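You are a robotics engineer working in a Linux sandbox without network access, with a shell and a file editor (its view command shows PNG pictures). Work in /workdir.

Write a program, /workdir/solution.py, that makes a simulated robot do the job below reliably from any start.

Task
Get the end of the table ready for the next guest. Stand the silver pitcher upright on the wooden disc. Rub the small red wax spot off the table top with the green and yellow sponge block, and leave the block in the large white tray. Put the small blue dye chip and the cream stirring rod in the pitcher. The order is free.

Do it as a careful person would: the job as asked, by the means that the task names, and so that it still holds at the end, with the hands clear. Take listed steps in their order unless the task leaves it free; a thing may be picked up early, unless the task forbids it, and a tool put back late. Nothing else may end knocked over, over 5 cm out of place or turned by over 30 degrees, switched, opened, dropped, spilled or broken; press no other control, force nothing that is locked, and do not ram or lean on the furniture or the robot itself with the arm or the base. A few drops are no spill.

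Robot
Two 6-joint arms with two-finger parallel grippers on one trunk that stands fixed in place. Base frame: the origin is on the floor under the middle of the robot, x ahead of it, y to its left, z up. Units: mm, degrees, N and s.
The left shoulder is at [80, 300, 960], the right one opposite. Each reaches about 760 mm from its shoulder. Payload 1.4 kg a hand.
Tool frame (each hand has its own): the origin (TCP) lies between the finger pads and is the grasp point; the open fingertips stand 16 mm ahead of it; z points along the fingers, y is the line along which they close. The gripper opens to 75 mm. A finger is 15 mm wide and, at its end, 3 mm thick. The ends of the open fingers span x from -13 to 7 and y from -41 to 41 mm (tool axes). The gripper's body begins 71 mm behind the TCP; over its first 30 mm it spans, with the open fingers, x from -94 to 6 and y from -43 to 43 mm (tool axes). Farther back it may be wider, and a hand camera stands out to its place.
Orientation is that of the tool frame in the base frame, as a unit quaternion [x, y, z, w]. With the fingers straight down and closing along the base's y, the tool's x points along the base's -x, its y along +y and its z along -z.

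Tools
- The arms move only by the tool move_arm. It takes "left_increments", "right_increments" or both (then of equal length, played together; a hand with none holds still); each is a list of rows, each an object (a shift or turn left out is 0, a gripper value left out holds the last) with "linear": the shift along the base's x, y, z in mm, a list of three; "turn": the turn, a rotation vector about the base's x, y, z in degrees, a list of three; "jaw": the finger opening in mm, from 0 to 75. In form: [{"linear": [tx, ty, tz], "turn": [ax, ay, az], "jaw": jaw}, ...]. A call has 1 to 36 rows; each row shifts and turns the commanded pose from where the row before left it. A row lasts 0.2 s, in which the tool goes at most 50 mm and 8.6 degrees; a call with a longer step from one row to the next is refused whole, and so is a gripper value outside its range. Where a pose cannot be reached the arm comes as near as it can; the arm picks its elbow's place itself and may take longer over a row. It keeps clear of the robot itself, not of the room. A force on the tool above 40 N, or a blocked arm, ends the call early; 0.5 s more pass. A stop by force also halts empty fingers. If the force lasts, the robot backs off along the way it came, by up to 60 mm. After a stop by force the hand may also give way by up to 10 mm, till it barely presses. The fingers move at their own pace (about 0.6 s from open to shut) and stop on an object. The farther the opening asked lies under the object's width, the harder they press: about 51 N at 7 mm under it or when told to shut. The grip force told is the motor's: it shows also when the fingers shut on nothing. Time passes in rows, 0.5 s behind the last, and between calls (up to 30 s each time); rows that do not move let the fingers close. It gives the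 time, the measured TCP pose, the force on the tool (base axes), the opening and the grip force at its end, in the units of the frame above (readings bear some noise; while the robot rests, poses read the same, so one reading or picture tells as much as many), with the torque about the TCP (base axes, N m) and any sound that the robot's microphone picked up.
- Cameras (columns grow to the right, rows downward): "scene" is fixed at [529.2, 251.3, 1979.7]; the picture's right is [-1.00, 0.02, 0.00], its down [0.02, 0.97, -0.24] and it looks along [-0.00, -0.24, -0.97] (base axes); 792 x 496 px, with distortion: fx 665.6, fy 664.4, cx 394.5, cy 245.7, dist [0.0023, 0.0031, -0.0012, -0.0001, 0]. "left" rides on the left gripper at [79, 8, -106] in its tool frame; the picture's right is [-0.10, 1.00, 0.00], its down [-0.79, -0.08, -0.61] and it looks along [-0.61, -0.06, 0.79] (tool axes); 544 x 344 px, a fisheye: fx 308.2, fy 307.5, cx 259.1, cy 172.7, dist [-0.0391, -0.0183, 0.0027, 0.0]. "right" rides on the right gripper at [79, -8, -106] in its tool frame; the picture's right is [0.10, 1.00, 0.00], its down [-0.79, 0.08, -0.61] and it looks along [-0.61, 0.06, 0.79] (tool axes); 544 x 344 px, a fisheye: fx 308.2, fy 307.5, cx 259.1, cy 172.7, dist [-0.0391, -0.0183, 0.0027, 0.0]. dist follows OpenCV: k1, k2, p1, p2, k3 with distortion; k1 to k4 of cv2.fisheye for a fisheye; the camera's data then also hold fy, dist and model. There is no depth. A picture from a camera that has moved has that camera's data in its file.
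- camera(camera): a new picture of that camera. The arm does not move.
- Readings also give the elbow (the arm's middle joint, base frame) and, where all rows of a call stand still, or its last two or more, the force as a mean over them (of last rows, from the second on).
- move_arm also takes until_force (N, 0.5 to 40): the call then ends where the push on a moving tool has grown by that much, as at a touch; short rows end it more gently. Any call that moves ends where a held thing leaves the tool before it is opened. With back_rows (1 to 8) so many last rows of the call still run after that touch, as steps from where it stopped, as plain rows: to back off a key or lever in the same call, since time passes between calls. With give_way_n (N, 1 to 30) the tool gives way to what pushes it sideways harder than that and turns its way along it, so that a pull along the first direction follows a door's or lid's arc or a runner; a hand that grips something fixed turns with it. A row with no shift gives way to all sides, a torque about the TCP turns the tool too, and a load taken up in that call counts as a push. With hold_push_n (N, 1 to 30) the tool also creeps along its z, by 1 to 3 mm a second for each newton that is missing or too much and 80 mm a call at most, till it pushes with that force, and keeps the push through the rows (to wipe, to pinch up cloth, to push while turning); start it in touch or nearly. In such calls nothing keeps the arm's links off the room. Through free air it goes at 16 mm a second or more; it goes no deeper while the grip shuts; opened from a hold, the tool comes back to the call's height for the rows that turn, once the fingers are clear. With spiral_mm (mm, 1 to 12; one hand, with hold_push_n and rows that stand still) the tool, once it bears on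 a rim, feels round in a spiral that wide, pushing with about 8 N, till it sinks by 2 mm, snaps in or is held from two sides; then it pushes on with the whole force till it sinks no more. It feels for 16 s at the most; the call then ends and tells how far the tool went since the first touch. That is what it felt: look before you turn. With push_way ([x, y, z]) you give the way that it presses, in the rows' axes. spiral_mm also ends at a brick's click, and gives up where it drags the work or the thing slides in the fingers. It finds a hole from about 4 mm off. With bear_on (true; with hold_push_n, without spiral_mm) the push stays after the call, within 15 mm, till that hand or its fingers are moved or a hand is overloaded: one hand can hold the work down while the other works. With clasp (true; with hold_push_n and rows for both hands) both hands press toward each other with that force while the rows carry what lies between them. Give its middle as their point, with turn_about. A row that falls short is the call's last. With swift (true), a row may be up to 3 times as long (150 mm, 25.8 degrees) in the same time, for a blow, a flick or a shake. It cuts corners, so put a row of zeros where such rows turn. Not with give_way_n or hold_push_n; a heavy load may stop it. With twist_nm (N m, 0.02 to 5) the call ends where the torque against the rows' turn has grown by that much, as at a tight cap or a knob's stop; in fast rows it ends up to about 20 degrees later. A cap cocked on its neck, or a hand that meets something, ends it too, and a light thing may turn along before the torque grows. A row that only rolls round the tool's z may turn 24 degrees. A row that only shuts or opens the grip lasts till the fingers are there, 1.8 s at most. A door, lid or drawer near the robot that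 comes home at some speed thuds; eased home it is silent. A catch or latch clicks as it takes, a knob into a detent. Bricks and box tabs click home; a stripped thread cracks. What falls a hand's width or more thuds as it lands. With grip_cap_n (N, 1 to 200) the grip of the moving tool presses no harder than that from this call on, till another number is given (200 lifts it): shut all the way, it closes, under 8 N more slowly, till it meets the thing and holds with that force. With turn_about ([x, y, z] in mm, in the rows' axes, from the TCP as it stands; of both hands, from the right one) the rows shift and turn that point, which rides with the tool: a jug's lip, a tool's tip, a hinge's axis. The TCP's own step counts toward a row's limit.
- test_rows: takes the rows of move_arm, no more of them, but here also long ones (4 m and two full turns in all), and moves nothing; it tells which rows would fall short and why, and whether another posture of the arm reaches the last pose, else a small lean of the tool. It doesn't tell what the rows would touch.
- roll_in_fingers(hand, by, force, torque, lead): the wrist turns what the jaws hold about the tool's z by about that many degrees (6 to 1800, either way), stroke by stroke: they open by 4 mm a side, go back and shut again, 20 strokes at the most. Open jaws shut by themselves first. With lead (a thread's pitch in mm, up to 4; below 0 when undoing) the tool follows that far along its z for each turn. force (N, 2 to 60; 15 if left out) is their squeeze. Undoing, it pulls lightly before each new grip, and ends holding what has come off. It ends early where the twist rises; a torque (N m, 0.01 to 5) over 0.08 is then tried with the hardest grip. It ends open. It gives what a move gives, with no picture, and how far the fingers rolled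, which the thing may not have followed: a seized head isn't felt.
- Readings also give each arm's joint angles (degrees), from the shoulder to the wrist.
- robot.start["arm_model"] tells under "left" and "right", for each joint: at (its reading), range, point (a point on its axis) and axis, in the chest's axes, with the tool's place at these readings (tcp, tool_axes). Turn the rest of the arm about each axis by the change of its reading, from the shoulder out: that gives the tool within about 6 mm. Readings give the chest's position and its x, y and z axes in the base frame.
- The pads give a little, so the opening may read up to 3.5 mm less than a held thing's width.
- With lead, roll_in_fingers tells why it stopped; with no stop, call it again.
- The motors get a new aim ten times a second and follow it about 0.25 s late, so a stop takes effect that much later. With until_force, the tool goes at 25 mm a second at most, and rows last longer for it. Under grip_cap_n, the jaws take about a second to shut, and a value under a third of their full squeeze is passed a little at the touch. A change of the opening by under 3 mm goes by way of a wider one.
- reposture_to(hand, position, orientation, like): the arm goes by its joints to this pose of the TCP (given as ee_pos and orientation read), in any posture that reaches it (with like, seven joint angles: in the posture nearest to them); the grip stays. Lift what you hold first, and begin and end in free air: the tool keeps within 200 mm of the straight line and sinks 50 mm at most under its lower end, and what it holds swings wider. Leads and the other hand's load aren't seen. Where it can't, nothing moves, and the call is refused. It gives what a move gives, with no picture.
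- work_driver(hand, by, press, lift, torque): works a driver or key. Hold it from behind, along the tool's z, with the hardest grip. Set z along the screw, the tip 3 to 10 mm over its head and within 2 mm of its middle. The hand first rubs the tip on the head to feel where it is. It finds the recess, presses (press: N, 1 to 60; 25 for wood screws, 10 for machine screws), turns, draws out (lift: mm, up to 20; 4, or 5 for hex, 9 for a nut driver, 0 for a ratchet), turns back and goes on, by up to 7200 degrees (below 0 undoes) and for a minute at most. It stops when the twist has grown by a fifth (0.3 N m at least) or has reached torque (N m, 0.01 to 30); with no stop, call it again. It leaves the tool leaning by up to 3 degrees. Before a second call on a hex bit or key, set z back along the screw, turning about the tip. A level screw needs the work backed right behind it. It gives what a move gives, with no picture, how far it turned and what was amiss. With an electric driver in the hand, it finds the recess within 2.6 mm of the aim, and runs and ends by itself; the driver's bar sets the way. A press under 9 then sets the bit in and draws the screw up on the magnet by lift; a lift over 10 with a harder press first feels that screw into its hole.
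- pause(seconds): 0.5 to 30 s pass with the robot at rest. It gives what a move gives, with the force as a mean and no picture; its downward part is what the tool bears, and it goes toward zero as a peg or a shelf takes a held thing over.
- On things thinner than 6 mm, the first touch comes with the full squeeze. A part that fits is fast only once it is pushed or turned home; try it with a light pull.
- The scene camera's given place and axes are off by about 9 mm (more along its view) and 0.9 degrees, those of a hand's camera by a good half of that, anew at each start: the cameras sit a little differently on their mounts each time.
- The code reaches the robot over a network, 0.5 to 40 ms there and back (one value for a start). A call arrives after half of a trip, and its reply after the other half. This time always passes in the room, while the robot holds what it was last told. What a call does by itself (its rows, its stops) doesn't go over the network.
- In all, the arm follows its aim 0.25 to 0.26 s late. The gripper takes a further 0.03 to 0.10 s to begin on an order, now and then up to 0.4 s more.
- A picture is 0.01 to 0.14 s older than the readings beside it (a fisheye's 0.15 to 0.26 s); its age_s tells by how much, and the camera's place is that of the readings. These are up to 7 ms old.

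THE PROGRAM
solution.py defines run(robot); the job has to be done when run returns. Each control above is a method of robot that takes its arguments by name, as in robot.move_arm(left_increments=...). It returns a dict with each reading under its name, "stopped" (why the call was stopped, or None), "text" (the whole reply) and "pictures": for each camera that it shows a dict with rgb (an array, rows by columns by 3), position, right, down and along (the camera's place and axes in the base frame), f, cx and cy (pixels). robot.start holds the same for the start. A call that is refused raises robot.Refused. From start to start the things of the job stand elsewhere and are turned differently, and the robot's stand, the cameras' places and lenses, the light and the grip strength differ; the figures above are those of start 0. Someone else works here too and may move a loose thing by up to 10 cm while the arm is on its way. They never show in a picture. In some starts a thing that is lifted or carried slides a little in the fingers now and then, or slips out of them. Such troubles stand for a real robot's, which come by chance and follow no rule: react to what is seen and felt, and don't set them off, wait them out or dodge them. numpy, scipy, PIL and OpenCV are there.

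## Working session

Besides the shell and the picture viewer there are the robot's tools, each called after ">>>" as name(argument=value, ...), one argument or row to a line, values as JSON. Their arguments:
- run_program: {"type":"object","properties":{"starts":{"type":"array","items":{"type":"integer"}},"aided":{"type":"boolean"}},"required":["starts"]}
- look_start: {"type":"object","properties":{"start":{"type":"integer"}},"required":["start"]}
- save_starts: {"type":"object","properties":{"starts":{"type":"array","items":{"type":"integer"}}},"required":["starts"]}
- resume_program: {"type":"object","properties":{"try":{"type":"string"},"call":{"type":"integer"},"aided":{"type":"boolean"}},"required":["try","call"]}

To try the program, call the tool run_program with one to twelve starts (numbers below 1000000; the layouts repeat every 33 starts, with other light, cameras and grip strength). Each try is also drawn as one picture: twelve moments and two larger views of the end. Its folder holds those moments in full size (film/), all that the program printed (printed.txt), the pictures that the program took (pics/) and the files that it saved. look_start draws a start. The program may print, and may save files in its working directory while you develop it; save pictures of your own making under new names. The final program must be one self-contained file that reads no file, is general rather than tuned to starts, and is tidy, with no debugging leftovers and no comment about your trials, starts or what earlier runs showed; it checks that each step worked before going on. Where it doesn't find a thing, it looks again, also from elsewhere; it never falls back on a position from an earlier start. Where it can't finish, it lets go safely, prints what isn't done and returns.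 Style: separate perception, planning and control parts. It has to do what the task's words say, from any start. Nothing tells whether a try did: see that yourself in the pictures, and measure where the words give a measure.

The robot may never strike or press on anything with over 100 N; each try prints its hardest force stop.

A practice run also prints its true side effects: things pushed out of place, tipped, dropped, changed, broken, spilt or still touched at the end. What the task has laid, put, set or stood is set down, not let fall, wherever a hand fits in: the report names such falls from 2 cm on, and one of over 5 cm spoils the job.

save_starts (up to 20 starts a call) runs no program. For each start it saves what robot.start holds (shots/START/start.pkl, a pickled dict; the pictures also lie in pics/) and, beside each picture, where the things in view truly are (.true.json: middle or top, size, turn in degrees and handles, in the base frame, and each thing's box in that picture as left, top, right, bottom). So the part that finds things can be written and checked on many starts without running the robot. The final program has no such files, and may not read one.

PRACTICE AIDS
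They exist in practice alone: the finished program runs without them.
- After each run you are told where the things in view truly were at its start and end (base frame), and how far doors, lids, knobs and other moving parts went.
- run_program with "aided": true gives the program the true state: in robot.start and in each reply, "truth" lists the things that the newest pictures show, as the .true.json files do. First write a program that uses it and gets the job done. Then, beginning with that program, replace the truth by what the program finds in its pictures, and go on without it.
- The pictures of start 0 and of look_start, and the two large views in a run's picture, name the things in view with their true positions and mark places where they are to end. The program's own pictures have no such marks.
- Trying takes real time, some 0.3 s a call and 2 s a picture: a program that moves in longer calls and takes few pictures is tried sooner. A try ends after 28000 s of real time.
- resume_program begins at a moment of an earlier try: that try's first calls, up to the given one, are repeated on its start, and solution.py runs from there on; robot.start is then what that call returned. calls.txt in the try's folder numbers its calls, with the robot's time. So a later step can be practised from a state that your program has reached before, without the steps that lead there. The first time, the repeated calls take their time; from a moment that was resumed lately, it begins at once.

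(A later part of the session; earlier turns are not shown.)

```bash
cd /workdir; cat parts/p6_arms.py; cat parts/p3_world.py
```

```text
# ======================================================================================
# Control: moving an arm
# ======================================================================================

class Trouble(Exception):
    """A step did not go as planned."""


# The longest row, in mm and degrees, at each pace.
QUICK, STEADY, GENTLE = (32.0, 7.0), (16.0, 4.0), (7.0, 2.0)
MOST_ROWS = 36

# The joints' stiffness in N m a degree, and how many degrees friction lets them trail.
STIFFNESS = np.radians([80, 80, 80, 10, 10, 10])
STICTION = np.array([0.16, 0.58, 0.5, 0.38, 0.33, 0.27])


class Arm:
    """One arm.  Its joints are soft, so they are aimed beyond where they should be by what friction and
    the load take, and by a bounded trim that is learnt from where they come to rest."""

    def __init__(self, robot, world, hand):
        self.robot, self.world, self.hand = robot, world, hand
        self.aim, self.wanted = world.told[hand], world.joints[hand]
        self.lead, self.trim, self.load_trim = np.zeros(6), np.zeros(6), None
        self.force, self.lever = np.zeros(3), np.zeros(3)

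    def send(self, rows, **options):
        for first in range(0, len(rows), MOST_ROWS):
            try:
                reply = self.robot.move_arm(**{self.hand + "_increments": rows[first:first + MOST_ROWS]}, **options)
            except self.robot.Refused as refusal:
                raise Trouble(f"a move was refused: {refusal}")
            self.world.read(reply)
            if reply["stopped"]:
                self.wanted, self.lead = self.world.joints[self.hand], np.zeros(6)
                self.aim = tool_pose(self.hand, self.aimed_joints(self.wanted))
                raise Trouble(f"the {self.hand} arm was stopped: {reply['stopped']}")
            if self.has_lost_its_load() and not any("jaw" in row for row in rows):
                raise Trouble(f"the {self.world.held(self.hand)} has slipped out of the fingers")

    def has_lost_its_load(self):
        load = self.world.held(self.hand)
        return load is not None and self.world.opening(self.hand) < HOLDS[load].widths[0]

    def aimed_joints(self, joints):
        """What the joints must be told for them to stand at some readings."""
        tool, points, axes = arm_chain(self.hand, joints)
        torque = (np.cross(place(tool, self.lever[None]) - points, self.force / 1000) * axes).sum(-1)
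        aimed = joints + self.lead + self.trim + torque / STIFFNESS + (0 if self.load_trim is None else self.load_trim)
        return np.clip(aimed, np.maximum(JOINT_LOW, [-180, -180, STRAIGHT_ELBOW + 6, -180, -180, -180]), JOINT_HIGH)

    def rows_to(self, aim, pace=(45.0, 8.0)):
        shift, angle = gap_between(self.aim, aim)
        poses = between(self.aim, aim, np.linspace(0, 1, int(max(shift / pace[0], angle / pace[1])) + 2))
        self.aim = aim
        return [{"linear": (b - a)[:3, 3].tolist(), "turn": to_rotvec(b[:3, :3] @ a[:3, :3].T).tolist()}
                for a, b in zip(poses, poses[1:])]

    def paced(self, postures, pace):
        """A posture for each row of a move through some postures, easing in and out."""
        corners = np.vstack([self.wanted, postures])
        if np.isnan(corners).any():
            raise Trouble(f"a pose is out of the {self.hand} arm's reach")
        dense = np.vstack([corners[:1]] + [np.linspace(a, b, int(np.abs(b - a).max() * 3) + 2)[1:]
                                           for a, b in zip(corners, corners[1:])])
        poses = tool_pose(self.hand, dense)
        shift, angle = gap_between(poses[:-1], poses[1:])
        spent = np.append(0, np.cumsum(np.maximum(shift / pace[0], angle / pace[1]) + 1e-9))
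        count = int(spent[-1] + 1.8)
        steps = np.minimum(np.minimum(np.arange(1, count + 1), np.arange(count, 0, -1)) / 2, 1)
        return np.stack([np.interp(np.cumsum(steps) * spent[-1] / steps.sum(), spent, column) for column in dense.T], 1)

    def follow(self, postures, pace, learn=0.4):
        """Moves through postures and comes to rest; a share of the error that is left goes into the trim."""
        rows = []
        for joints in self.paced(postures, pace):
            self.lead = np.clip(self.lead + 4 * (joints - self.wanted), -STICTION, STICTION)
            self.wanted = joints
            rows += self.rows_to(tool_pose(self.hand, self.aimed_joints(joints)))
        self.send(rows + [{}, {}])
        error = learn * (self.wanted - self.world.joints[self.hand])
        if self.load_trim is None:
            self.trim = np.clip(self.trim + error, -2, 2)
        else:
            self.load_trim = np.clip(self.load_trim + error, -4, 4)
        self.wanted = self.world.joints[self.hand]

    def line_to(self, target):
        """The postures on a straight move of the tool."""
        tool = self.world.tool(self.hand)
        shift, angle = gap_between(tool, target)
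        joints = self.world.joints_to(self.hand, between(tool, target, np.linspace(0, 1, int(max(shift, 4 * angle) / 10) + 2)))
        return joints[1:] + np.nan_to_num(self.world.joints[self.hand] - joints[0])

    def move(self, target, pace=STEADY, within=None, learn=0.4):
        """Moves the tool in a straight line, and then corrects its place till it is within so many mm."""
        self.follow(self.line_to(target), pace, learn)
        for _ in range(3 if within else 0):
            shift, angle = gap_between(self.world.tool(self.hand), target)
            if shift < within and angle < 1.2:
                break
            self.follow(self.line_to(target), GENTLE, learn=0.6)

    def travel(self, goal, short=0.0):
        """Goes by a free way to a posture, or stops so many mm short of it."""
        world, hand = self.world, self.hand
        space = Space(world, hand, without=world.riding_with(hand))
        route = None if np.isnan(goal).any() else space.route(self.wanted, goal)
        if route is None:
            raise Trouble(f"the {hand} arm has no free way")
        beyond = np.flatnonzero(gap_between(tool_pose(hand, route), tool_pose(hand, goal))[0] >= short)
        if len(beyond):
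            self.follow(route[:beyond[-1] + 1], QUICK if world.held(hand) is None else STEADY)

    def exert(self, force, lever=(0, 0, 0)):
        """From now on the tool pushes with a force, which acts at a point of its frame."""
        self.force, self.lever, self.load_trim = np.array(force, float), np.array(lever, float), np.zeros(6)

    def rows_to_rest(self):
        """Rows that take away what was aimed beyond the joints' friction, so that they do not creep on."""
        self.lead = np.zeros(6)
        return self.rows_to(tool_pose(self.hand, self.aimed_joints(self.wanted)), GENTLE)

    def relax(self):
        """Eases off till the tool pushes on nothing."""
        self.force, self.load_trim = np.zeros(3), None
        self.send(self.rows_to_rest() + [{}, {}])
        self.wanted = self.world.joints[self.hand]

    def set_jaws(self, opening, squeeze=200):
        """Opens or shuts the fingers, and tells the opening that they came to."""
        self.send(self.rows_to_rest() + [{"jaw": float(opening)}, {}, {}], grip_cap_n=squeeze)
        return self.world.opening(self.hand)


# What a picture is worth: how far off each group of numbers may be at first (shifts in mm, turns in degrees).
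SCENE_SIGMA = (14, 14, 14, 0.7, 0.7, 0.8)
JOINT_SIGMA = (0.6, 2.0, 2.5, 2.5, 1.6, 3.0)
BASE_SIGMA = (4, 4, 2, 0.3, 0.3, 0.3)
MOUNT_SIGMA = (4, 4, 4, 0.4, 0.4, 0.4)
WOBBLE_SIGMA = (1.6, 1.6, 1.6, 0.4, 0.4, 0.4)
SLIDE_SIGMA = (8, 8, 8, 6, 6, 6)

# The joints' play in degrees, and how far they bend per N m; the links' masses in kg.
JOINT_PLAY = np.array([0.2, 0.1, 0.1, 0.2, 0.2, 0.44])
JOINT_GIVE = np.array([0.0, 0.07, 0.05, 0.9, 1.1, 2.0])
LINK_MASSES = (1.3, 0.9, 0.45, 0.35, 0.6)
PITCHER_MASS = 0.3


def resting(shift, yaw):
    """The uncertainty of a thing that stands on a known level."""
    return shift, shift, 0.3, 0.05, 0.05, yaw


def arm_spheres(hand, joints):
    """Centres and radii of spheres that cover an arm from its shoulder to its wrist."""
    points = arm_chain(hand, joints)[1]
    shares = np.linspace(0, 1, 7)[:, None]
    links = [points[..., None, i, :] * (1 - shares) + points[..., None, i + 1, :] * shares for i in (1, 2)]
    return (np.concatenate(links + [points[..., 3:5, :]], -2),
            np.concatenate([np.full(7, 48.0), np.linspace(60, 40, 7), [42.0, 42.0]]))


class World:
    """What is known of the cameras, the arms and the things; every picture refines all of it."""

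    def __init__(self, readings):
        self.belief = Belief()
        self.belief.reset("scene", SCENE_SIGMA)
        for hand in SIDE:
            for group, sigma in (("joints", JOINT_SIGMA), ("base", BASE_SIGMA), ("mount", MOUNT_SIGMA),
                                 ("wobble", WOBBLE_SIGMA)):
                self.belief.reset((hand, group), sigma)
        self.anchors, self.holders, self.joints = {}, {}, {}
        self.spot = self.wax = self.tray_home = None
        self.seen_inside, self.rubbings = set(), 0
        self.random = np.random.default_rng(0)
        self.play = {hand: np.zeros(6) for hand in SIDE}
        self.read(readings)
        self.gains = {camera: white_balance(picture) for camera, picture in readings["pictures"].items()}
        self.mounts = {hand: inverse(self.told[hand]) @ View(readings["pictures"][hand]).given for hand in SIDE}

    # ---- the arms

    def read(self, readings):
        """Takes in a reply of the robot."""
        self.readings = readings
        self.told = {hand: frame(readings[hand + "_ee_pos"],
                                 Rotation.from_quat(readings[hand + "_orientation"]).as_matrix()) for hand in SIDE}
        for hand in SIDE:
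            joints = np.delete(readings[hand + "_joint angles"], 2)
            step = joints - self.joints.get(hand, joints)
            self.joints[hand] = joints
            self.play[hand] = np.clip(self.play[hand] + step, -JOINT_PLAY, JOINT_PLAY)
            kept = np.exp(-np.abs(step).max() / 25)
            self.belief.fade((hand, "wobble"), kept, WOBBLE_SIGMA)

    def opening(self, hand):
        return self.readings[hand + "_opening"]

    def force(self, hand):
        return np.array(self.readings[hand + "_force"])

    def bending(self, hand, joints):
        """How far the arm's weight and its load bend the joints beyond their readings."""
        tool, points, axes = arm_chain(hand, joints)
        middles = [(points[..., i, :] + points[..., i + 1, :]) / 2 for i in (1, 2, 3, 4)]
        loads = list(zip(LINK_MASSES, middles + [place(tool, np.array([[-40.0, 0, -90]]))[..., 0, :]], range(1, 6)))
        if self.holders.get("pitcher") == hand:
            loads.append((PITCHER_MASS, (tool @ self.anchors["pitcher"])[..., :3, :] @ [0, 0, 50, 1], 5))
        torque = 0
        for mass, middle, last in loads:
            moment = (np.cross(middle[..., None, :] - points, -9.81e-3 * mass * UP) * axes).sum(-1)
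            torque = torque + moment * (np.arange(6) <= last)
        return JOINT_GIVE * torque

    def arm_frame(self, hand, state=None):
        base = frame(arm_base(hand))
        return base @ nudge(self.belief.get((hand, "base"), state)) @ inverse(base)

    def tool_at(self, hand, joints, state=None):
        """The tool's true pose at some joint readings."""
        true = joints + self.bending(hand, joints) + self.belief.get((hand, "joints"), state)
        return self.arm_frame(hand, state) @ tool_pose(hand, true)

    def rough_joints(self, hand, pose):
        """The joint readings for a true pose of the tool if nothing bent; NaN where it is out of reach."""
        return joints_for(hand, inverse(self.arm_frame(hand)) @ pose) - self.belief.get((hand, "joints"))

    def joints_to(self, hand, pose):
        """The joint readings at which the tool truly has a pose."""
        joints = self.rough_joints(hand, pose)
        return joints - self.bending(hand, joints)

    def tool(self, hand, state=None):
        """The tool's true pose now."""
        return self.tool_at(hand, self.joints[hand] - self.play[hand], state) @ \
            nudge(self.belief.get((hand, "wobble"), state))

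    # ---- the things

    def pose(self, thing, state=None):
        """Where a thing, or a hand's tool, is."""
        if thing in SIDE:
            return self.tool(thing, state)
        pose = self.anchors[thing] @ nudge(self.belief.get(thing, state))
        return self.pose(self.holders[thing], state) @ pose if thing in self.holders else pose

    def poses(self):
        return {thing: self.pose(thing) for thing in self.anchors}

    def put(self, thing, pose, sigma, holder=None):
        """Starts a thing's estimate anew, standing somewhere or riding with a hand or another thing."""
        self.forget(thing)
        self.anchors[thing] = inverse(self.pose(holder)) @ pose if holder else pose
        self.belief.reset(thing, sigma)
        if holder:
            self.holders[thing] = holder

    def forget(self, thing):
        self.anchors.pop(thing, None)
        self.holders.pop(thing, None)

    def let_go(self, thing, sigma):
        """Takes a thing to stand on whatever is under it, and so all that only rode with it in the tray."""
        poses = {name: self.pose(name) for name in [thing] + self.riding_with(thing) * (thing == "tray")}
        for name, pose in poses.items():
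            if name == thing or self.holders[name] == "tray":
                self.forget(name)
                z = TABLE_Z if name == "tray" else self.support_z(pose[:3, 3])
                self.put(name, standing(*pose[:2, 3], z, yaw_of(pose)), sigma, "tray" if name == "jar" else None)

    def held(self, hand):
        return next((thing for thing, holder in self.holders.items() if holder == hand), None)

    def riding_with(self, carrier):
        """All the things that move with a hand or a thing."""
        riders = [thing for thing, holder in self.holders.items() if holder == carrier]
        return riders + [thing for rider in riders for thing in self.riding_with(rider)]

    def support_z(self, point):
        """The height of what a thing would stand on at a place."""
        if "tray" in self.anchors and in_tray(self.pose("tray"), point):
            return TABLE_Z + TRAY_FLOOR
        if "disc" in self.anchors and np.linalg.norm(point[:2] - self.pose("disc")[:2, 3]) < DISC_RADIUS:
            return TABLE_Z + DISC_HEIGHT
        return TABLE_Z

    # ---- the pictures

    def camera_pose(self, camera, view, state=None):
        if camera == "scene":
            return view.given @ nudge(self.belief.get("scene", state))
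        return self.tool(camera, state) @ self.mounts[camera] @ nudge(self.belief.get((camera, "mount"), state))

    def view(self, camera, picture):
        """A picture placed by the present estimate, with the robot marked in it."""
        view = View(picture, self.gains[camera])
        view.camera, view.support = camera, {}
        view.pose = self.camera_pose(camera, view)
        for hand in SIDE if camera == "scene" else [camera]:
            tool, margin = self.tool(hand), 4
            for side in (1, -1):
                points = finger_points(self.opening(hand), side)
                view.hide(place(tool, points[points[:, 2] >= -10]), margin - 1)
                view.hide(place(tool, points[points[:, 2] <= -10]), margin)
            view.hide(place(tool, box((-94, 6), (-62, 62), (-62, -70))), margin)
            if camera == "scene":
                view.hide(place(tool, np.vstack([PALM, MOTORS])), margin)
                view.hide(place(tool, CAMERA_ARM), margin)
                centres, radii = arm_spheres(hand, self.joints[hand])
                discs = centres[:, None] + radii[:, None, None] * circle(1.0, 0, 12)
                for pair in zip(discs, discs[1:]):
                    view.hide(np.vstack(pair), margin)
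        if camera != "scene":
            view.hidden[int(0.885 * len(view.hidden)):] = 1
            view.hidden[view.rgb.max(2) < 4] = 1
        return view

    def relative_poses(self, view, names, state=None):
        """Where some things or hands are in a camera's frame."""
        to_camera = inverse(self.camera_pose(view.camera, view, state))
        return {name: to_camera @ self.pose(name, state) for name in set(names)}

    def fit(self, view, expected, state, reach):
        """Fits the belief to edges that are sought ever closer to the outlines expected of a state."""
        def misfits(states):
            relative = self.relative_poses(view, [e.thing for e in edges], states)
            return np.concatenate([e.misfit(relative[e.thing]) for e in edges], -1)

        for share in (1, 0.6, 0.35, 0.2, 0):
            view.pose = self.camera_pose(view.camera, view, state)
            edges = [outline.seek(int(max(3, share * reach[outline.thing]))) for outline in expected(state)]
            if not sum(len(e.points) for e in edges):
                break
            state, covariance = self.belief.solve(misfits, state, np.concatenate([e.width for e in edges]),
                                                  np.concatenate([e.weight for e in edges]))
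        else:
            self.belief.mean, self.belief.covariance = state, covariance
        view.pose = self.camera_pose(view.camera, view)

    def fit_mount(self, hand, picture):
        """Finds how a hand's camera sits on its mount, from the open fingers in its picture."""
        view = self.view(hand, picture)
        for reach in (28, 10):
            self.fit(view, lambda state: [finger_outline(view, hand, self.tool(hand, state))], self.belief.mean,
                     {hand: reach})

    def fit_things(self, view, things):
        """Fits the belief to the outlines of some things."""
        def expected(state):
            return outlines(view, {thing: self.pose(thing, state) for thing in self.anchors}, things)

        def score(states):
            relative = self.relative_poses(view, [o.thing for o in first], states)
            return sum(o.likeness(relative[o.thing]) for o in first)

        view.pose = self.camera_pose(view.camera, view)
        first, state = expected(self.belief.mean), self.belief.mean
        doubt = {thing: self.doubt_in_pixels(view, thing) for thing in things}
        if first and max(doubt[o.thing] for o in first) > 12:
            state = self.belief.most_likely(score, self.random)
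        self.fit(view, expected, state, {thing: min(doubt[thing], 16) for thing in things})
        view.support = self.support(view)

    def is_tracked(self, thing):
        """Glass, a squeezed sponge, and what is half hidden in the fingers or the pitcher show no sure outline."""
        return thing != "jar" and (thing not in self.holders or self.holders[thing] in SIDE and thing in ("pitcher", "rod"))

    def track(self, view):
        """Refines the belief by a picture; view.support tells how much of each outline was found."""
        things = [thing for thing in self.anchors if self.is_tracked(thing)]
        for thing in things:
            creep = (0.5, 0.5, 0, 0, 0, 0.1 if thing in ("table", "tray") else 0.5)
            self.belief.loosen(thing, np.divide(SLIDE_SIGMA, 7) if thing in self.holders else creep)
        before = self.belief.mean, self.belief.covariance
        self.fit_things(view, things)
        if view.camera in SIDE and self.agreement(view) < 0.5:
            self.belief.mean, self.belief.covariance = before[0], before[1].copy()
            self.belief.loosen((view.camera, "wobble"), np.multiply(WOBBLE_SIGMA, 4))
            self.fit_things(view, things)
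        present = [thing for thing in things if not self.is_absent(view, thing)]
        if present != things:
            self.belief.mean, self.belief.covariance = before
            self.fit_things(view, present)
        if self.held(view.camera) in things:
            self.refit(view, self.held(view.camera))
        return view

    def doubt_in_pixels(self, view, thing):
        """How far from its expected place in a picture a thing's outline may show."""
        corners = np.vstack(list(PIECES[thing].values())) if thing != "table" else box((0, 300), (-200, 200), (0,))
        corners = corners[np.linspace(0, len(corners) - 1, 8).astype(int)]
        ahead = unit(place(self.pose(thing), corners) - view.position) @ view.pose[:3, 2] > 0.5
        spread = self.belief.spread(lambda state: view.lens(place(self.relative_poses(view, [thing], state)[thing],
                                                                  corners)))
        return max(6, 3 * np.median(spread.max(1)[ahead])) if ahead.any() else 6

    def support(self, view):
        """For each thing: how many points of its outline fit the picture, and how many should show."""
        counts, relative = {}, self.relative_poses(view, self.anchors)
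        for outline in outlines(view, self.poses(), self.anchors):
            fitting = np.abs(outline.seek(4).misfit(relative[outline.thing])) < 1 + 1.5 * outline.noise
            counts[outline.thing] = counts.get(outline.thing, 0) + np.array([fitting.sum(), outline.expected])
        return counts

    @staticmethod
    def agreement(view):
        fitting, expected = sum(view.support.values(), np.array([1, 1]))
        return fitting / expected

    @staticmethod
    def fitting_share(view, thing):
        fitting, expected = view.support.get(thing, (0, 0))
        return fitting / (expected + 2)

    @staticmethod
    def is_absent(view, thing):
        fitting, expected = view.support.get(thing, (0, 0))
        return expected >= 8 and fitting < 0.35 * expected

    @staticmethod
    def is_present(view, thing):
        fitting, expected = view.support.get(thing, (0, 0))
        return fitting >= 8 and fitting >= 0.5 * expected

    def find(self, view, thing):
        """Where a search of a whole picture finds a thing, or None."""
        if thing == "table":
            return find_table(view)
        if thing == "jar":
            return find_jar(view, self.pose("tray")) if "tray" in self.anchors else None
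        if thing in ("tray", "disc", "rod"):
            return {"tray": find_tray, "disc": find_disc, "rod": find_rod}[thing](view, self.pose("table"))
        finder = {"pitcher": find_pitcher, "sponge": find_sponge, "chip": find_chip}[thing]
        return finder(view, self.pose("table"), self.support_z)

    def start_anew(self, view, thing, found):
        """Starts a thing's estimate from where a search has found it in a picture."""
        if thing == "jar":
            return self.put(thing, found, resting(4, 1), "tray")
        if thing == "tray" and thing in self.anchors and abs(wrap(yaw_of(found) - yaw_of(self.pose(thing)))) > 90:
            found = found @ standing(0, 0, 0, 180)
        self.put(thing, found, resting(200, 60))
        ends = np.array([[-1, 0, 0], [1, 0, 0]]) * {"table": 250, "tray": 180, "chip": 20}.get(thing, 80)
        pixels = view.pixels(place(found, ends))
        width = np.full(4, 6 * view.focal[0] / np.linalg.norm(found[:3, 3] - view.position))

        def misfits(states):
            return (view.lens(place(self.relative_poses(view, [thing], states)[thing], ends)) - pixels).reshape(-1, 4)

        self.belief.mean, self.belief.covariance = self.belief.solve(misfits, self.belief.mean, width, 1.0)

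    def fits_better(self, view, thing, change, least):
        """Changes a thing's estimate and fits it to a picture; undoes both unless so much of its outline then fits."""
        saved = copy.deepcopy((self.belief, self.anchors, self.holders, view.pose, view.support))
        change()
        self.fit_things(view, [thing])
        if self.fitting_share(view, thing) > least:
            return True
        self.belief, self.anchors, self.holders, view.pose, view.support = saved
        return False

    def refit(self, view, thing):
        """Follows a thing that has shifted a little, on the table or in the fingers."""
        share, sigma = self.fitting_share(view, thing), SLIDE_SIGMA if thing in self.holders else (12, 12, 0, 0, 0, 12)
        return thing in view.support and share < 0.7 and \
            self.fits_better(view, thing, lambda: self.belief.loosen(thing, sigma), max(share + 0.2, 0.5))

    def search(self, view, thing):
        """Searches a tracked picture for a thing, and takes the place found if its outline fits better there.

        Tells whether the picture shows the thing at all."""
        if thing in ("chip", "rod") and self.search_pitcher(view, thing) or thing == "disc" and self.covers_disc(view):
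            return True
        found, share = self.find(view, thing), self.fitting_share(view, thing)
        if found is None:
            return self.is_present(view, thing)
        if thing not in self.anchors or thing == "jar":
            self.start_anew(view, thing, found)
            return True
        if share > 0.8 and thing not in self.holders:
            return True
        least = max(share + 0.1, 0.4 if self.is_absent(view, thing) and thing not in self.holders else 0.6)
        return self.fits_better(view, thing, lambda: self.start_anew(view, thing, found), least) or \
            flat_distance(found, self.pose(thing)) < 15 or self.is_present(view, thing)

    def covers_disc(self, view):
        """Whether the pitcher stands on the disc and hides it."""
        return {"pitcher", "disc"} <= set(self.anchors) and "pitcher" not in self.holders and \
            flat_distance(self.pose("pitcher"), self.pose("disc")) < DISC_RADIUS and not self.is_absent(view, "pitcher")

    def search_pitcher(self, view, thing):
        """Whether a picture shows the chip or the rod inside the pitcher; if so, it is taken to be there."""
        if "pitcher" not in self.anchors:
            return False
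        pitcher = self.pose("pitcher")
        found = find_leaning_rod(view, pitcher) if thing == "rod" else pitcher if shows_chip_inside(view, pitcher) else None
        if found is not None:
            self.put(thing, found, resting(3, 3), "pitcher")
            self.seen_inside.add(thing)
        return found is not None

    def has_wax(self):
        return self.wax is not None and len(self.wax) > 0

    def check_wax(self, view):
        """Finds the wax spot; once it is known, finds what is left of it whenever a picture shows all of its place."""
        table = self.pose("table")
        if self.spot is None:
            found = find_wax(view, table)
            self.spot = self.wax = None if found is None else place(inverse(table), found)
            return
        spot, poses = place(table, self.spot), self.poses()
        if unobstructed(view, np.vstack([spot, 1.3 * spot - 0.3 * spot.mean(0)]), ("table", "table"), poses).mean() > 0.98:
            left = [patch for patch in red_patches(view, table, spot.mean(0))
                    if unobstructed(view, patch, ("table", "table"), poses).mean() > 0.5]
            self.wax = place(inverse(table), max(left, key=len, default=np.zeros((0, 3))))
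```

```bash
cd /workdir; cat parts/p2_fit.py
```

```text
# ======================================================================================
# Perception: outlines, and the joint estimate of cameras, arms and things
# ======================================================================================

# The cues of which one is higher on each piece than beside it, with the least step that counts as its edge.
# The pitcher's body mirrors what is around it, so any step in its cues counts.
EDGE_CUES = {"table": {"wood": 0.035}, "tray": {"pale": 0.035}, "body": {"light": 0.12, "wood": 0.03},
             "grip": {"dark": 0.06}, "bar": {"dark": 0.06}, "disc": {"light": 0.04, "wood": 0.025},
             "scourer": {"green": 0.05}, "chip": {"blue": 0.08}, "shaft": {"cream": 0.02, "wood": 0.04},
             "knob": {"cream": 0.02, "wood": 0.04}, "fingers": {"dark": 0.08}}
SHAPE_DOUBT = {"table": 2.5, "tray": 1.5, "pitcher": 1.0, "sponge": 1.2}

# The open right gripper's outline as its own camera sees it, in the tool's frame; the left is its mirror.
FINGER_OUTLINE = [
    [[6, -61.7, -66.5], [6, -61.9, -53.8], [6, -53.3, -30.5], [6, -45.3, -10.6], [6, -41.8, 9.6]],
    [[-8.1, -37.8, 13.2], [-17.3, -38.3, 6.3], [-45.8, -40.5, -22.0]],
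    [[4.7, -23.9, -62.0], [3.6, -6.0, -62.0]],
    [[-16.7, 4.0, -62.0], [-16.4, 22.0, -62.0]],
    [[-56.7, 42.0, -35.6], [-34.8, 40.0, -10.7], [-7.2, 37.8, 13.6]],
    [[6, 40.5, 12.1], [6, 45.0, -9.3], [6, 53.6, -29.9], [6, 62.9, -53.0]],
    [[6, 62.0, -59.8], [6, 40.0, -74.6]],
]


def subdivide(view, pose, chain, spacing=7.0):
    """Points along a chain of corners, some pixels apart in the picture, and the chain's direction there."""
    chain = np.asarray(chain, float)
    chain = chain[np.append(True, np.abs(np.diff(chain, axis=0)).sum(1) > 0)]
    share = np.linspace(0, 1, 200 if len(chain) < 8 else 24, endpoint=False)[None, :, None]
    sides = np.diff(chain, axis=0)[:, None]
    dense = (chain[:-1, None] + share * sides).reshape(-1, 3)
    direction = unit(sides + 0 * share).reshape(-1, 3)
    steps = np.linalg.norm(np.diff(view.pixels(place(pose, dense)), axis=0), axis=1)
    run = np.cumsum(np.minimum(steps, 3 * spacing))
    index = np.searchsorted(run, np.arange(spacing / 2, run[-1], spacing))
    return dense[index], direction[index]


def silhouette(view, pose, corners):
    """The corners of a convex piece that form its outline in a picture, in order and closed."""
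    rays = place(pose, corners) - view.position
    ahead = unit(unit(rays).mean(0))
    depth = rays @ ahead
    if depth.min() < 10 or ahead @ view.pose[:3, 2] < 0.2:
        return None
    right = unit(np.cross(ahead, [0.1, 0.9, 0.3]))
    flat = np.stack([rays @ right, rays @ np.cross(ahead, right)], 1) / depth[:, None]
    order = cv2.convexHull((flat * 1000).astype(np.float32), clockwise=False, returnPoints=False)[:, 0]
    return corners[np.append(order, order[0])]


def outline_points(view, pose, thing, piece):
    """Points on a piece's outline, in the thing's frame, with their outward normals in the picture."""
    if piece == "table":
        half, (x, y, _) = TABLE_WIDTH / 2, place(inverse(pose), view.position[None])[0]
        right, near, left = -TABLE_THICKNESS * np.array([y < -half, x < 0, y > half])
        chain = [[800, -half, right], [0, -half, right], [0, -half, near], [0, half, near], [0, half, left],
                 [800, half, left]]
    elif piece == "disc":
        chain = circle(DISC_RADIUS, DISC_HEIGHT)[-np.arange(49) % 48]
    else:
        chain = silhouette(view, pose, PIECES[thing][piece])
        if chain is None:
            return np.zeros((0, 3)), np.zeros((0, 2))
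    size = np.ptp(view.pixels(place(pose, np.array(chain, float))), axis=0).max()
    points, direction = subdivide(view, pose, chain, np.clip(size / 12, 2.0, 8.0))
    return points, picture_normals(view, pose, points, direction)


def picture_normals(view, pose, points, direction):
    tangent = unit(view.pixels(place(pose, points + 0.1 * direction)) - view.pixels(place(pose, points)))
    return tangent[:, ::-1] * [1, -1]


FACES = {(thing, piece): np.unique(ConvexHull(corners, qhull_options="QJ").equations.round(2), axis=0)
         for thing, pieces in PIECES.items() if thing != "table" for piece, corners in pieces.items()}


def behind(view, points, pose, faces, margin=3.0):
    """Which points a convex piece hides from the camera, or nearly so."""
    start = place(inverse(pose), points) @ faces[:, :3].T + faces[:, 3] - margin
    end = place(inverse(pose), view.position[None]) @ faces[:, :3].T + faces[:, 3] - margin
    crossing = start / (start - end + 1e-9)
    enter = np.where(start > 0, np.where(end > 0, np.inf, crossing), 0).max(1)
    leave = np.where((start <= 0) & (end > 0), crossing, 1).min(1)
    return enter < leave


def unobstructed(view, points, owner, poses):
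    """Which points of a piece are in the picture, and hidden neither by the robot nor by other pieces."""
    clear = view.shows(points) & (unit(points - view.position) @ view.pose[:3, 2] > 0.5)
    for (thing, piece), faces in FACES.items():
        if thing not in poses or (thing, piece) == owner or (piece, owner[1]) == ("foam", "scourer"):
            continue
        hidden = behind(view, points, poses[thing], faces)
        if thing == "tray" and owner[0] != "table":
            rays = view.position - points
            at_rim = points + rays * np.maximum((TABLE_Z + TRAY_HEIGHT + 3 - points[:, 2:]) / rays[:, 2:], 0)
            hidden &= ~(in_tray(poses[thing], points, 5) & in_tray(poses[thing], at_rim, 8))
        clear &= ~hidden
    return clear


def edge_strength(piece, drop):
    """How many times the least step the cues fall off outward; drop tells that for one cue."""
    steps = np.array([drop(cue) / least for cue, least in EDGE_CUES[piece].items()])
    return np.linalg.norm(steps, axis=0) if piece == "body" else steps.max(0)


def find_edges(view, pixels, normals, piece, reach):
    """How far along each normal the piece's edge lies, in pixels; NaN where none shows."""
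    steps = np.arange(-reach - 2, reach + 2.1, 0.5)
    line = pixels[:, None] + steps[:, None] * normals[:, None]
    along = normals[:, None, ::-1] * [1.5, -1.5]

    def drop(name):
        profile = sum(view.sample(view.cues[name], line + k * along) for k in (-1, 0, 1)) / 3
        return (profile[:, :-8] + 2 * profile[:, 2:-6] - 2 * profile[:, 6:-2] - profile[:, 8:]) / 3

    response = edge_strength(piece, drop)
    if piece != "fingers":
        covered = view.sample(view.hidden, line, outside=1)
        response *= cv2.dilate(covered, np.ones((1, 9), np.uint8))[:, 4:-4] == 0
    steps = steps[4:-4]
    best = np.argmax(response * np.exp(-0.5 * (steps / (0.8 * reach)) ** 2), axis=1).clip(2, len(steps) - 3)
    rows = np.arange(len(best))
    best = (best - 1 + np.argmax([response[rows, best + k] for k in (-1, 0, 1)], axis=0))
    before, peak, after = (response[rows, best + k] for k in (-1, 0, 1))
    fine = np.clip(0.25 * (before - after) / np.minimum(before - 2 * peak + after, -1e-9), -0.5, 0.5)
    return np.where((peak > 1) & (peak >= before) & (peak >= after), steps[best] + fine, np.nan)


class Outline:
    """Points on the part of a piece's outline that should show in a picture, and the edges found near them."""

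    def __init__(self, view, pose, thing, piece, points, normals):
        self.view, self.thing, self.piece, self.points, self.normals = view, thing, piece, points, normals
        self.expected = len(points)
        self.pixels = view.pixels(place(pose, points))
        pixels_per_mm = view.focal[0] / np.linalg.norm(place(pose, points) - view.position, axis=1)
        self.noise = np.hypot(0.6, SHAPE_DOUBT.get(thing, 0.8) * pixels_per_mm)

    def likeness(self, relative):
        """How well the outline lies on edges, for poses of the thing in the camera's frame."""
        def drop(cue):
            image = cv2.GaussianBlur(self.view.cues[cue], (0, 0), 2.0)
            return self.view.sample(image, pixels - 4 * self.normals) - self.view.sample(image, pixels + 4 * self.normals)

        pixels = self.view.lens(place(relative, self.points))
        return np.clip(edge_strength(self.piece, drop) / 2, 0, 1).mean(-1) * np.sqrt(self.expected)

    def seek(self, reach):
        """Keeps the points that have an edge within reach, in pixels."""
        offsets = find_edges(self.view, self.pixels, self.normals, self.piece, reach)
        found = np.isfinite(offsets)
        self.points, self.normals, self.noise = self.points[found], self.normals[found], self.noise[found]
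        self.targets = self.pixels[found] + offsets[found, None] * self.normals
        self.width = np.hypot(self.noise, (reach - 3) / 3)
        self.weight = np.full(found.sum(), min(0.5, 8 / max(1, found.sum())))
        return self

    def misfit(self, relative):
        """Distances from the edges in pixels, for poses of the thing in the camera's frame."""
        return ((self.view.lens(place(relative, self.points)) - self.targets) * self.normals).sum(-1)


def outlines(view, poses, things):
    """The outlines that the pieces of some things should have in a picture."""
    found = []
    for thing, piece in ((thing, piece) for thing in things for piece in PIECES[thing] if piece in EDGE_CUES):
        points, normals = outline_points(view, poses[thing], thing, piece)
        clear = unobstructed(view, place(poses[thing], points), (thing, piece), poses) if len(points) else []
        if np.sum(clear) >= 3:
            found.append(Outline(view, poses[thing], thing, piece, points[clear], normals[clear]))
    return found


def finger_outline(view, hand, tool):
    """The outline of a hand's open fingers in the picture of its own camera."""
    chains = [np.array(c, float) if hand == "right" else np.multiply(c, [1, -1, 1])[::-1] for c in FINGER_OUTLINE]
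    points, direction = (np.vstack(part) for part in zip(*(subdivide(view, tool, chain, 8) for chain in chains)))
    return Outline(view, tool, hand, "fingers", points, picture_normals(view, tool, points, direction))


class Belief:
    """A Gaussian estimate of named groups of numbers."""

    def __init__(self):
        self.slots, self.mean, self.covariance = {}, np.zeros(0), np.zeros((0, 0))

    def reset(self, name, sigma):
        """Starts a group anew at zero, unrelated to the others."""
        if name not in self.slots:
            self.slots[name] = slice(len(self.mean), len(self.mean) + len(sigma))
            self.mean = np.pad(self.mean, (0, len(sigma)))
            self.covariance = np.pad(self.covariance, (0, len(sigma)))
        slot = self.slots[name]
        self.mean[slot] = self.covariance[slot] = self.covariance[:, slot] = 0
        self.covariance[slot, slot] = np.diag(np.square(sigma))

    def loosen(self, name, sigma):
        self.covariance[self.slots[name], self.slots[name]] += np.diag(np.square(sigma))

    def fade(self, name, kept, sigma):
        """Lets a group drift toward zero with the given spread, keeping a share of what was known."""
        slot = self.slots[name]
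        self.mean[slot] *= kept
        self.covariance[slot] *= kept
        self.covariance[:, slot] *= kept
        self.loosen(name, np.multiply(sigma, np.sqrt(1 - kept ** 2)))

    def get(self, name, state=None):
        return (self.mean if state is None else state)[..., self.slots[name]]

    @staticmethod
    def linearise(function, state):
        """A function's values at a state, and their slopes along each of the state's numbers."""
        values = function(state + 1e-3 * np.vstack([np.zeros(len(state)), np.eye(len(state))]))
        return values[0], (values[1:] - values[0]) / 1e-3

    def spread(self, function):
        """The standard deviations of a function's values."""
        slopes = self.linearise(function, self.mean)[1]
        return np.sqrt(np.einsum("i...,ij,j...->...", slopes, self.covariance, slopes, optimize=True))

    def most_likely(self, score, random):
        """A state that scores well, found by drawing from the belief and then ever closer to the best draw."""
        best, root = self.mean, np.linalg.cholesky(self.covariance)
        whitened = np.zeros(len(best))
        for scale, count in ((1.3, 1200), (0.5, 400), (0.25, 300)):
            draws = whitened + scale * random.standard_normal((count, len(best))) * (np.arange(count) > 0)[:, None]
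            states = self.mean + draws @ root.T
            index = np.argmax(score(states))
            best, whitened = states[index], draws[index]
        return best

    def solve(self, misfits, start, width, weights):
        """The robust fit of this belief and some measurements: (mean, covariance)."""
        state, prior = start.copy(), np.linalg.inv(self.covariance)
        for _ in range(4):
            error, slopes = self.linearise(misfits, state)
            weight = weights / width ** 2 / (1 + (error / (1.5 * width)) ** 2) ** 2
            information = prior + (slopes * weight) @ slopes.T
            state += np.linalg.solve(information, prior @ (self.mean - state) - slopes @ (weight * error))
        return state, np.linalg.inv(information)


def nudge(values):
    """The small change of frame that six numbers stand for: a shift and a rotation vector."""
    return frame(values[..., :3], from_rotvec(values[..., 3:]))
```

```bash
cd /workdir; cat parts/p1_see.py
```

```text
# ======================================================================================
# Perception: pictures, and searching them for things
# ======================================================================================

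def colour_cues(rgb):
    """Per-pixel measures, each of which is higher on some thing than around it."""
    r, g, b = (rgb[..., i].astype(np.float32) for i in range(3))
    total = r + g + b + 60
    warm, red, light = (r - b) / total, (r - g) / total, np.log(r + g + 80)
    return {"wood": warm, "red": red, "light": light, "dark": -0.3 * light,
            "pale": 0.15 * np.log(b + 40) - 0.7 * warm,
            "green": (g - np.maximum(r, b)) / total,
            "blue": (b - np.maximum(r, g)) / total,
            "cream": 0.06 * light - red}


def white_balance(picture):
    """The gains that take a camera's colour cast out of the nearly grey parts of its picture."""
    rgb = picture["rgb"].reshape(-1, 3).astype(float)
    top = rgb.max(1)
    grey = rgb[(top > 60) & (top < 235) & (np.ptp(rgb, axis=1) < 0.2 * top)]
    return np.median(grey.mean(1, keepdims=True) / grey, 0) if len(grey) > 0.1 * len(rgb) else np.ones(3)


class View:
    """A picture with its lens and the best estimate of where it was taken from."""

    def __init__(self, picture, gains=1.0):
        self.rgb = np.minimum(picture["rgb"] * gains + 0.5, 255).astype(np.uint8)
        self.cues = colour_cues(cv2.GaussianBlur(self.rgb.astype(np.float32), (0, 0), 0.6))
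        self.focal = np.array([picture["f"], picture.get("fy", picture["f"])], float)
        self.centre = np.array([picture["cx"], picture["cy"]], float)
        self.fisheye = picture.get("model") == "fisheye"
        self.dist = np.append(picture.get("dist", []), np.zeros(5))
        u, _, vt = np.linalg.svd(np.stack([picture["right"], picture["down"], picture["along"]], 1))
        self.given = frame(picture["position"], u @ vt)
        self.pose = self.given
        self.hidden = np.zeros(self.rgb.shape[:2], np.uint8)

    @property
    def position(self):
        return self.pose[:3, 3]

    def pixels(self, points):
        """Where points of the base frame show in the picture."""
        return self.lens((points - self.position) @ self.pose[:3, :3])

    def lens(self, local):
        x, y, z, k = local[..., 0], local[..., 1], local[..., 2], self.dist
        if self.fisheye:
            radius = np.hypot(x, y) + 1e-9
            t = np.minimum(np.arctan2(radius, z), 1.5)
            scale = t * (1 + k[0] * t ** 2 + k[1] * t ** 4 + k[2] * t ** 6 + k[3] * t ** 8) / radius
            a, b = x * scale, y * scale
        else:
            a, b = x / np.maximum(z, 1), y / np.maximum(z, 1)
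            r2 = a * a + b * b
            scale = 1 + k[0] * r2 + k[1] * r2 ** 2 + k[4] * r2 ** 3
            a, b = (a * scale + 2 * k[2] * a * b + k[3] * (r2 + 2 * a * a),
                    b * scale + k[2] * (r2 + 2 * b * b) + 2 * k[3] * a * b)
        return np.stack([a, b], -1) * self.focal + self.centre

    @staticmethod
    def sample(image, pixels, outside=None):
        """An image's values at pixel positions."""
        pixels = np.asarray(pixels, np.float32)
        grid = pixels.reshape(-1, pixels.shape[-2], 2)
        border = cv2.BORDER_REPLICATE if outside is None else cv2.BORDER_CONSTANT
        values = cv2.remap(image, grid, None, cv2.INTER_LINEAR, borderMode=border, borderValue=outside or 0)
        return values.reshape(pixels.shape[:-1] + image.shape[2:])

    def shows(self, points):
        """Which points lie in the picture and not behind the robot."""
        return self.sample(self.hidden, self.pixels(points), outside=1) == 0

    def hide(self, points, margin=0):
        """Marks what lies behind the convex hull of some points as hidden."""
        hull = cv2.convexHull(np.clip(self.pixels(points), -4000, 4000).astype(np.int32))
        cv2.fillConvexPoly(self.hidden, hull, 1)
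        if margin:
            cv2.polylines(self.hidden, [hull], True, 1, 2 * margin)


class TopView:
    """A picture redrawn on a level plane: rows run along x, columns along y."""

    DIRECTIONS = 24

    def __init__(self, view, z, step, xs=(150, 1150), ys=(-800, 500)):
        self.view, self.step = view, step
        x, y = np.meshgrid(np.arange(*xs, step), np.arange(*ys, step), indexing="ij")
        self.points = np.stack([x, y, np.full(x.shape, z)], -1).astype(float)
        self.pixels = view.pixels(self.points).astype(np.float32)
        self.seen = view.sample(view.hidden, self.pixels, outside=1) == 0

    def cue(self, name):
        return self.view.sample(self.view.cues[name], self.pixels)

    def edges(self, name, contrast, either_way=False):
        """For each outward direction, how surely a cue falls off that way (0 to 1)."""
        image = cv2.GaussianBlur(self.cue(name), (0, 0), max(0.6, 2.0 / self.step))
        gx, gy = np.gradient(image * (8.0 / self.step))
        size = np.hypot(gx, gy) + 1e-9
        strength = np.minimum(size / contrast, 1) * self.seen
        maps = []
        for angle in np.arange(self.DIRECTIONS) * 2 * np.pi / self.DIRECTIONS:
            cosine = -(gx * np.float32(np.cos(angle)) + gy * np.float32(np.sin(angle))) / size
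            cosine = np.square(np.square(cosine if either_way else np.maximum(cosine, 0)))
            maps.append(cv2.dilate(strength * np.square(cosine), np.ones((2, 2), np.uint8)))
        return maps

    def outline_score(self, edges, outline, normals, yaw):
        """For each position, the mean edge response along an outline laid there."""
        axes = turn(2, yaw)[:2, :2]
        offsets = np.rint(outline @ axes.T / self.step).astype(int)
        bins = np.rint(heading(normals @ axes.T) * self.DIRECTIONS / 360).astype(int) % self.DIRECTIONS
        rows, columns = self.seen.shape
        total = np.zeros((rows, columns), np.float32)
        for (i, j), k in zip(offsets, bins):
            if abs(i) < rows and abs(j) < columns:
                total[max(0, -i):rows - max(0, i), max(0, -j):columns - max(0, j)] += \
                    edges[k][max(0, i):rows + min(0, i), max(0, j):columns + min(0, j)]
        return total / len(outline)

    def best(self, score_at, yaws):
        """The highest of the score maps for some yaws: (score, x, y, yaw)."""
        found = []
        for yaw in yaws:
            score = score_at(yaw)
            index = np.unravel_index(np.argmax(score), score.shape)
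            found.append((float(score[index]), *self.points[index][:2], yaw))
        return max(found)

    def blobs(self, mask):
        """The points of each connected patch of a mask."""
        count, labels = cv2.connectedComponents((mask & self.seen).astype(np.uint8))
        return [self.points[labels == i] for i in range(1, count)]


def along_polygon(corners, spacing, closed=True):
    """Evenly spaced points on an anticlockwise polygon, with their outward normals."""
    corners = np.asarray(corners, float)[:, :2]
    corners = np.vstack([corners, corners[:1]]) if closed else corners
    sides = np.diff(corners, axis=0)
    ends = np.cumsum(np.linalg.norm(sides, axis=1))
    distance = np.arange(spacing / 2, ends[-1], spacing)
    index = np.searchsorted(ends, distance)
    tangent = unit(sides[index])
    return corners[index + 1] - tangent * (ends[index] - distance)[:, None], tangent[:, ::-1] * [1, -1]


def over_table(table, points, margin=0.0):
    local = (points - table[:3, 3]) @ table[:3, :3]
    return (local[..., 0] > margin) & (np.abs(local[..., 1]) < TABLE_WIDTH / 2 - margin)


def in_tray(tray, points, margin=0.0):
    local = np.abs((points - tray[:3, 3]) @ tray[:3, :3])
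    return (local[..., 0] < TRAY_LENGTH / 2 - margin) & (local[..., 1] < TRAY_WIDTH / 2 - margin)


def window(table):
    """The x and y ranges that cover the robot's end of the table."""
    corners = place(table, box((-60, 850), (-TABLE_WIDTH / 2 - 100, TABLE_WIDTH / 2 + 100), (0,)))
    low, high = corners.min(0), corners.max(0)
    return (low[0], min(high[0], 1100)), (max(low[1], -850), min(high[1], 850))


def find_table(view):
    top = TopView(view, TABLE_Z, 6, (100, 1250), (-900, 700))
    edges, half = top.edges("wood", 0.06), TABLE_WIDTH / 2
    outline = along_polygon([[600, half], [0, half], [0, -half], [600, -half]], 25, closed=False)
    score, x, y, yaw = top.best(lambda yaw: top.outline_score(edges, *outline, yaw), np.arange(-75, 75, 1.5))
    return standing(x, y, TABLE_Z, yaw) if score > 0.3 else None


def find_tray(view, table):
    top = TopView(view, TABLE_Z + TRAY_HEIGHT, 5, *window(table))
    edges = top.edges("pale", 0.05)
    outline = along_polygon(ring(TRAY_LENGTH, TRAY_WIDTH, 30, 0), 20)
    score, x, y, yaw = top.best(lambda yaw: top.outline_score(edges, *outline, yaw), np.arange(0, 180, 2))
    return standing(x, y, TABLE_Z, yaw) if score > 0.4 else None


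def find_disc(view, table):
    top = TopView(view, TABLE_Z + DISC_HEIGHT, 3, *window(table))
    outline = along_polygon(circle(DISC_RADIUS, 0), 8)
    wooden = cv2.blur((top.cue("wood") > 0.05).astype(np.float32), (27, 27)) > 0.9
    edges = top.edges("light", 0.06)
    allowed = wooden & over_table(table, top.points)
    score, x, y, _ = top.best(lambda yaw: top.outline_score(edges, *outline, yaw) * allowed, [0])
    return standing(x, y, TABLE_Z) if score > 0.45 else None


def handle_yaw(view, x, y, z):
    """Which way the dark handle points from a pitcher's axis: (contrast, yaw)."""
    yaws = np.arange(0, 360, 2.0)
    line = [[r, 0, HANDLE_Z[1] - 2] for r in np.linspace(PITCHER_LIP + 8, HANDLE_X[1] - 5, 8)]
    poses = standing(x, y, z, yaws)
    middle, left, right = (view.sample(view.cues["light"], view.pixels(place(poses, np.add(line, [0, dy, 0]))))
                           for dy in (0, 22, -22))
    score = (np.maximum(left, right) * 0.3 + np.minimum(left, right) * 0.7 - middle).mean(1)
    score = np.convolve(np.tile(score, 3), np.ones(3) / 3, "same")[len(yaws):2 * len(yaws)]
    return score.max(), yaws[np.argmax(score)]


def find_pitcher(view, table, support_z):
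    top = TopView(view, TABLE_Z + TRAY_FLOOR + PITCHER_HEIGHT, 3, *window(table))
    edges = top.edges("light", 0.25, either_way=True)
    score = top.outline_score(edges, *along_polygon(circle(PITCHER_LIP - 2, 0), 7), 0)
    grey = (np.abs(top.cue("wood")) < 0.07) & top.seen
    score *= (cv2.blur(grey.astype(np.float32), (27, 27)) > 0.6) & over_table(table, top.points, -40)
    found = []
    for _ in range(4):
        index = np.unravel_index(np.argmax(score), score.shape)
        point = top.points[index]
        z = support_z(point)
        point = point + (point - view.position) * (z + PITCHER_HEIGHT - point[2]) / (point[2] - view.position[2])
        contrast, yaw = handle_yaw(view, point[0], point[1], z)
        found.append((score[index] + 0.5 * min(contrast, 0.6), score[index], contrast, point[0], point[1], z, yaw))
        cv2.circle(score, (int(index[1]), int(index[0])), 5, 0, -1)
    _, rim, contrast, x, y, z, yaw = max(found)
    return standing(x, y, z, yaw) if rim > 0.4 and contrast > 0.12 else None


def find_jar(view, tray):
    x, y = tray[:2, 3]
    top = TopView(view, TABLE_Z + TRAY_FLOOR + JAR_HEIGHT, 2, (x - 260, x + 260), (y - 260, y + 260))
    edges = top.edges("light", 0.12)
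    outer, normals = along_polygon(circle(JAR_RADIUS + 2.5, 0), 5)
    score = np.minimum(top.outline_score(edges, outer, -normals, 0),
                       top.outline_score(edges, outer - 6.5 * normals, normals, 0))
    score, x, y, _ = top.best(lambda yaw: score * in_tray(tray, top.points, 35), [0])
    return standing(x, y, TABLE_Z + TRAY_FLOOR) if score > 0.4 else None


def long_axis(points):
    offsets = points[:, :2] - points[:, :2].mean(0)
    return heading(np.linalg.eigh(offsets.T @ offsets)[1][:, 1])


def coloured_patch(view, table, z, cue, level, areas, step=2.0):
    """The patch over the table that best shows a colour and has a fitting area."""
    top = TopView(view, z, step, *window(table))
    patches = [p for p in top.blobs((top.cue(cue) > level) & over_table(table, top.points, -35))
               if areas[0] < len(p) * step ** 2 < areas[1]]
    return max(patches, key=lambda p: view.sample(view.cues[cue], view.pixels(p)).mean() * len(p) ** 0.25,
               default=None)


def find_sponge(view, table, support_z):
    patch = coloured_patch(view, table, TABLE_Z + SPONGE_HEIGHT - 2, "green", 0.07, (3500, 8000))
    if patch is None:
        return None
    (x, y), (a, b), yaw = cv2.minAreaRect(patch[:, :2].astype(np.float32))
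    return standing(x, y, support_z(patch.mean(0)), yaw if a > b else yaw + 90)


def find_chip(view, table, support_z):
    patch = coloured_patch(view, table, TABLE_Z + CHIP_HEIGHT - 4, "blue", 0.1, (120, 900), 1.5)
    if patch is None:
        return None
    middle = patch.mean(0)
    return standing(middle[0], middle[1], support_z(middle), long_axis(patch))


def find_rod(view, table):
    top = TopView(view, TABLE_Z + ROD_AXIS_Z, 2.5, *window(table))
    edges = top.edges("cream", 0.03)
    x = np.linspace(-ROD_HALF + 5, ROD_HALF - 5, 16)
    radius = np.where(x > ROD_NECK, ROD_THICK, ROD_THIN)
    light = top.cue("light")
    allowed = (light > np.median(light) - 0.15) & (top.cue("wood") > 0.03) & over_table(table, top.points, -10)

    def sides(yaw):
        return allowed * np.minimum(*(top.outline_score(edges, np.stack([x, s * radius], 1),
                                                        np.tile([0.0, s], (len(x), 1)), yaw) for s in (1, -1)))

    score, x0, y0, yaw = top.best(sides, np.arange(0, 360, 4))
    return slide_rod(view, standing(x0, y0, TABLE_Z, yaw)) if score > 0.4 else None


def slide_rod(view, pose):
    """Settles where along its line the rod lies, and which end is the thick one."""
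    slides = np.arange(-70, 71, 2.0)
    x, y = np.meshgrid(np.arange(-110, 111, 2.0), np.arange(-14, 14.1, 1.0), indexing="ij")
    inside = (np.abs(x) < ROD_HALF) & (np.abs(y) < np.where(x > ROD_NECK, ROD_THICK, ROD_THIN))
    shaft = place(pose, np.array([[v, 0, ROD_AXIS_Z] for v in range(-40, 41, 5)], float))
    colour = np.median(view.sample(view.rgb, view.pixels(shaft)), 0).astype(np.float32)
    tint = colour_cues(colour)
    candidates = [pose @ standing(s, 0, 0, flip) for flip in (0, 180) for s in slides]
    points = np.stack([x.ravel(), y.ravel(), np.full(x.size, ROD_AXIS_Z)], 1)
    pixels = view.pixels(place(np.array(candidates), points))
    unlike = sum(((view.sample(view.cues[name], pixels) - tint[name]) / spread) ** 2
                 for name, spread in (("red", 0.02), ("wood", 0.05), ("light", 0.25)))
    score = np.exp(-unlike / 2) @ (inside.ravel() - 0.35)
    return candidates[int(np.argmax(score))]


def find_leaning_rod(view, pitcher):
    """The rod in the pitcher, where it shows as a warm stripe against the grey inside."""
    yaw, tip_x, askew = box(np.arange(0, 360, 5), (-48, -36, -24), (-16, -8, 0, 8, 16)).T
    at_rim = frame((PITCHER_RADIUS, 0, 0))
    poses = pitcher @ standing(0, 0, 0, yaw) @ at_rim @ standing(0, 0, 0, askew) @ inverse(at_rim) @ leaning_rod(tip_x, 0)
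    xs = np.arange(-70, ROD_HALF, 5.0)
    axis = place(poses, rod_axis(xs))
    across = unit(np.cross(poses[:, None, :3, 0], axis - view.position)) * np.where(xs > ROD_NECK, 13, 9)[:, None]
    middle, left, right = (view.sample(view.cues["wood"], view.pixels(axis + side * across)) for side in (0, 1, -1))
    seen = (np.clip((middle - np.maximum(left, right) - 0.02) / 0.06, 0, 1) * view.shows(axis)
            * through_mouth(view, pitcher, axis)).sum(1) * 5
    return poses[np.argmax(seen)] if seen.max() > 25 else None


def through_mouth(view, pitcher, points):
    """Which points are in line with the pitcher's mouth."""
    rays = points - view.position
    at_rim = points + rays * (pitcher[2, 3] + PITCHER_HEIGHT - points[..., 2:]) / rays[..., 2:]
    return np.linalg.norm(at_rim[..., :2] - pitcher[:2, 3], axis=-1) < PITCHER_RADIUS


def shows_chip_inside(view, pitcher):
    x, y, z = pitcher[:3, 3]
    top = TopView(view, z + CHIP_HEIGHT, 1.5, (x - 70, x + 70), (y - 70, y + 70))
    patches = top.blobs((top.cue("blue") > 0.1) & through_mouth(view, pitcher, top.points))
    return any(len(patch) * top.step ** 2 > 40 for patch in patches)


def redness(view, table):
    """A view of the table top, and how much redder each of its points is than the wood."""
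    top = TopView(view, TABLE_Z, 1.5, *window(table))
    red, wood = top.cue("red"), top.cue("wood")
    on_table = over_table(table, top.points, 4) & top.seen
    excess = red - 0.4 * wood
    return top, (excess - np.median(excess[on_table & (wood > 0.1)])) * on_table


def find_wax(view, table):
    """The points of the largest red spot on the table top."""
    top, excess = redness(view, table)
    return max((p for p in top.blobs(excess > 0.05) if 60 < len(p) * top.step ** 2 < 5000), key=len, default=None)


def red_patches(view, table, middle):
    """The points of each patch, however small, that shows red as far around a place as rubbing can spread wax."""
    top, excess = redness(view, table)
    near = np.linalg.norm(top.points - middle, axis=-1) < 95
    red = excess > np.clip(cv2.blur(excess, (31, 31)) + 0.02, 0.02, 0.05)
    return [patch for patch in top.blobs(red & near) if len(patch) * top.step ** 2 > 10]
```

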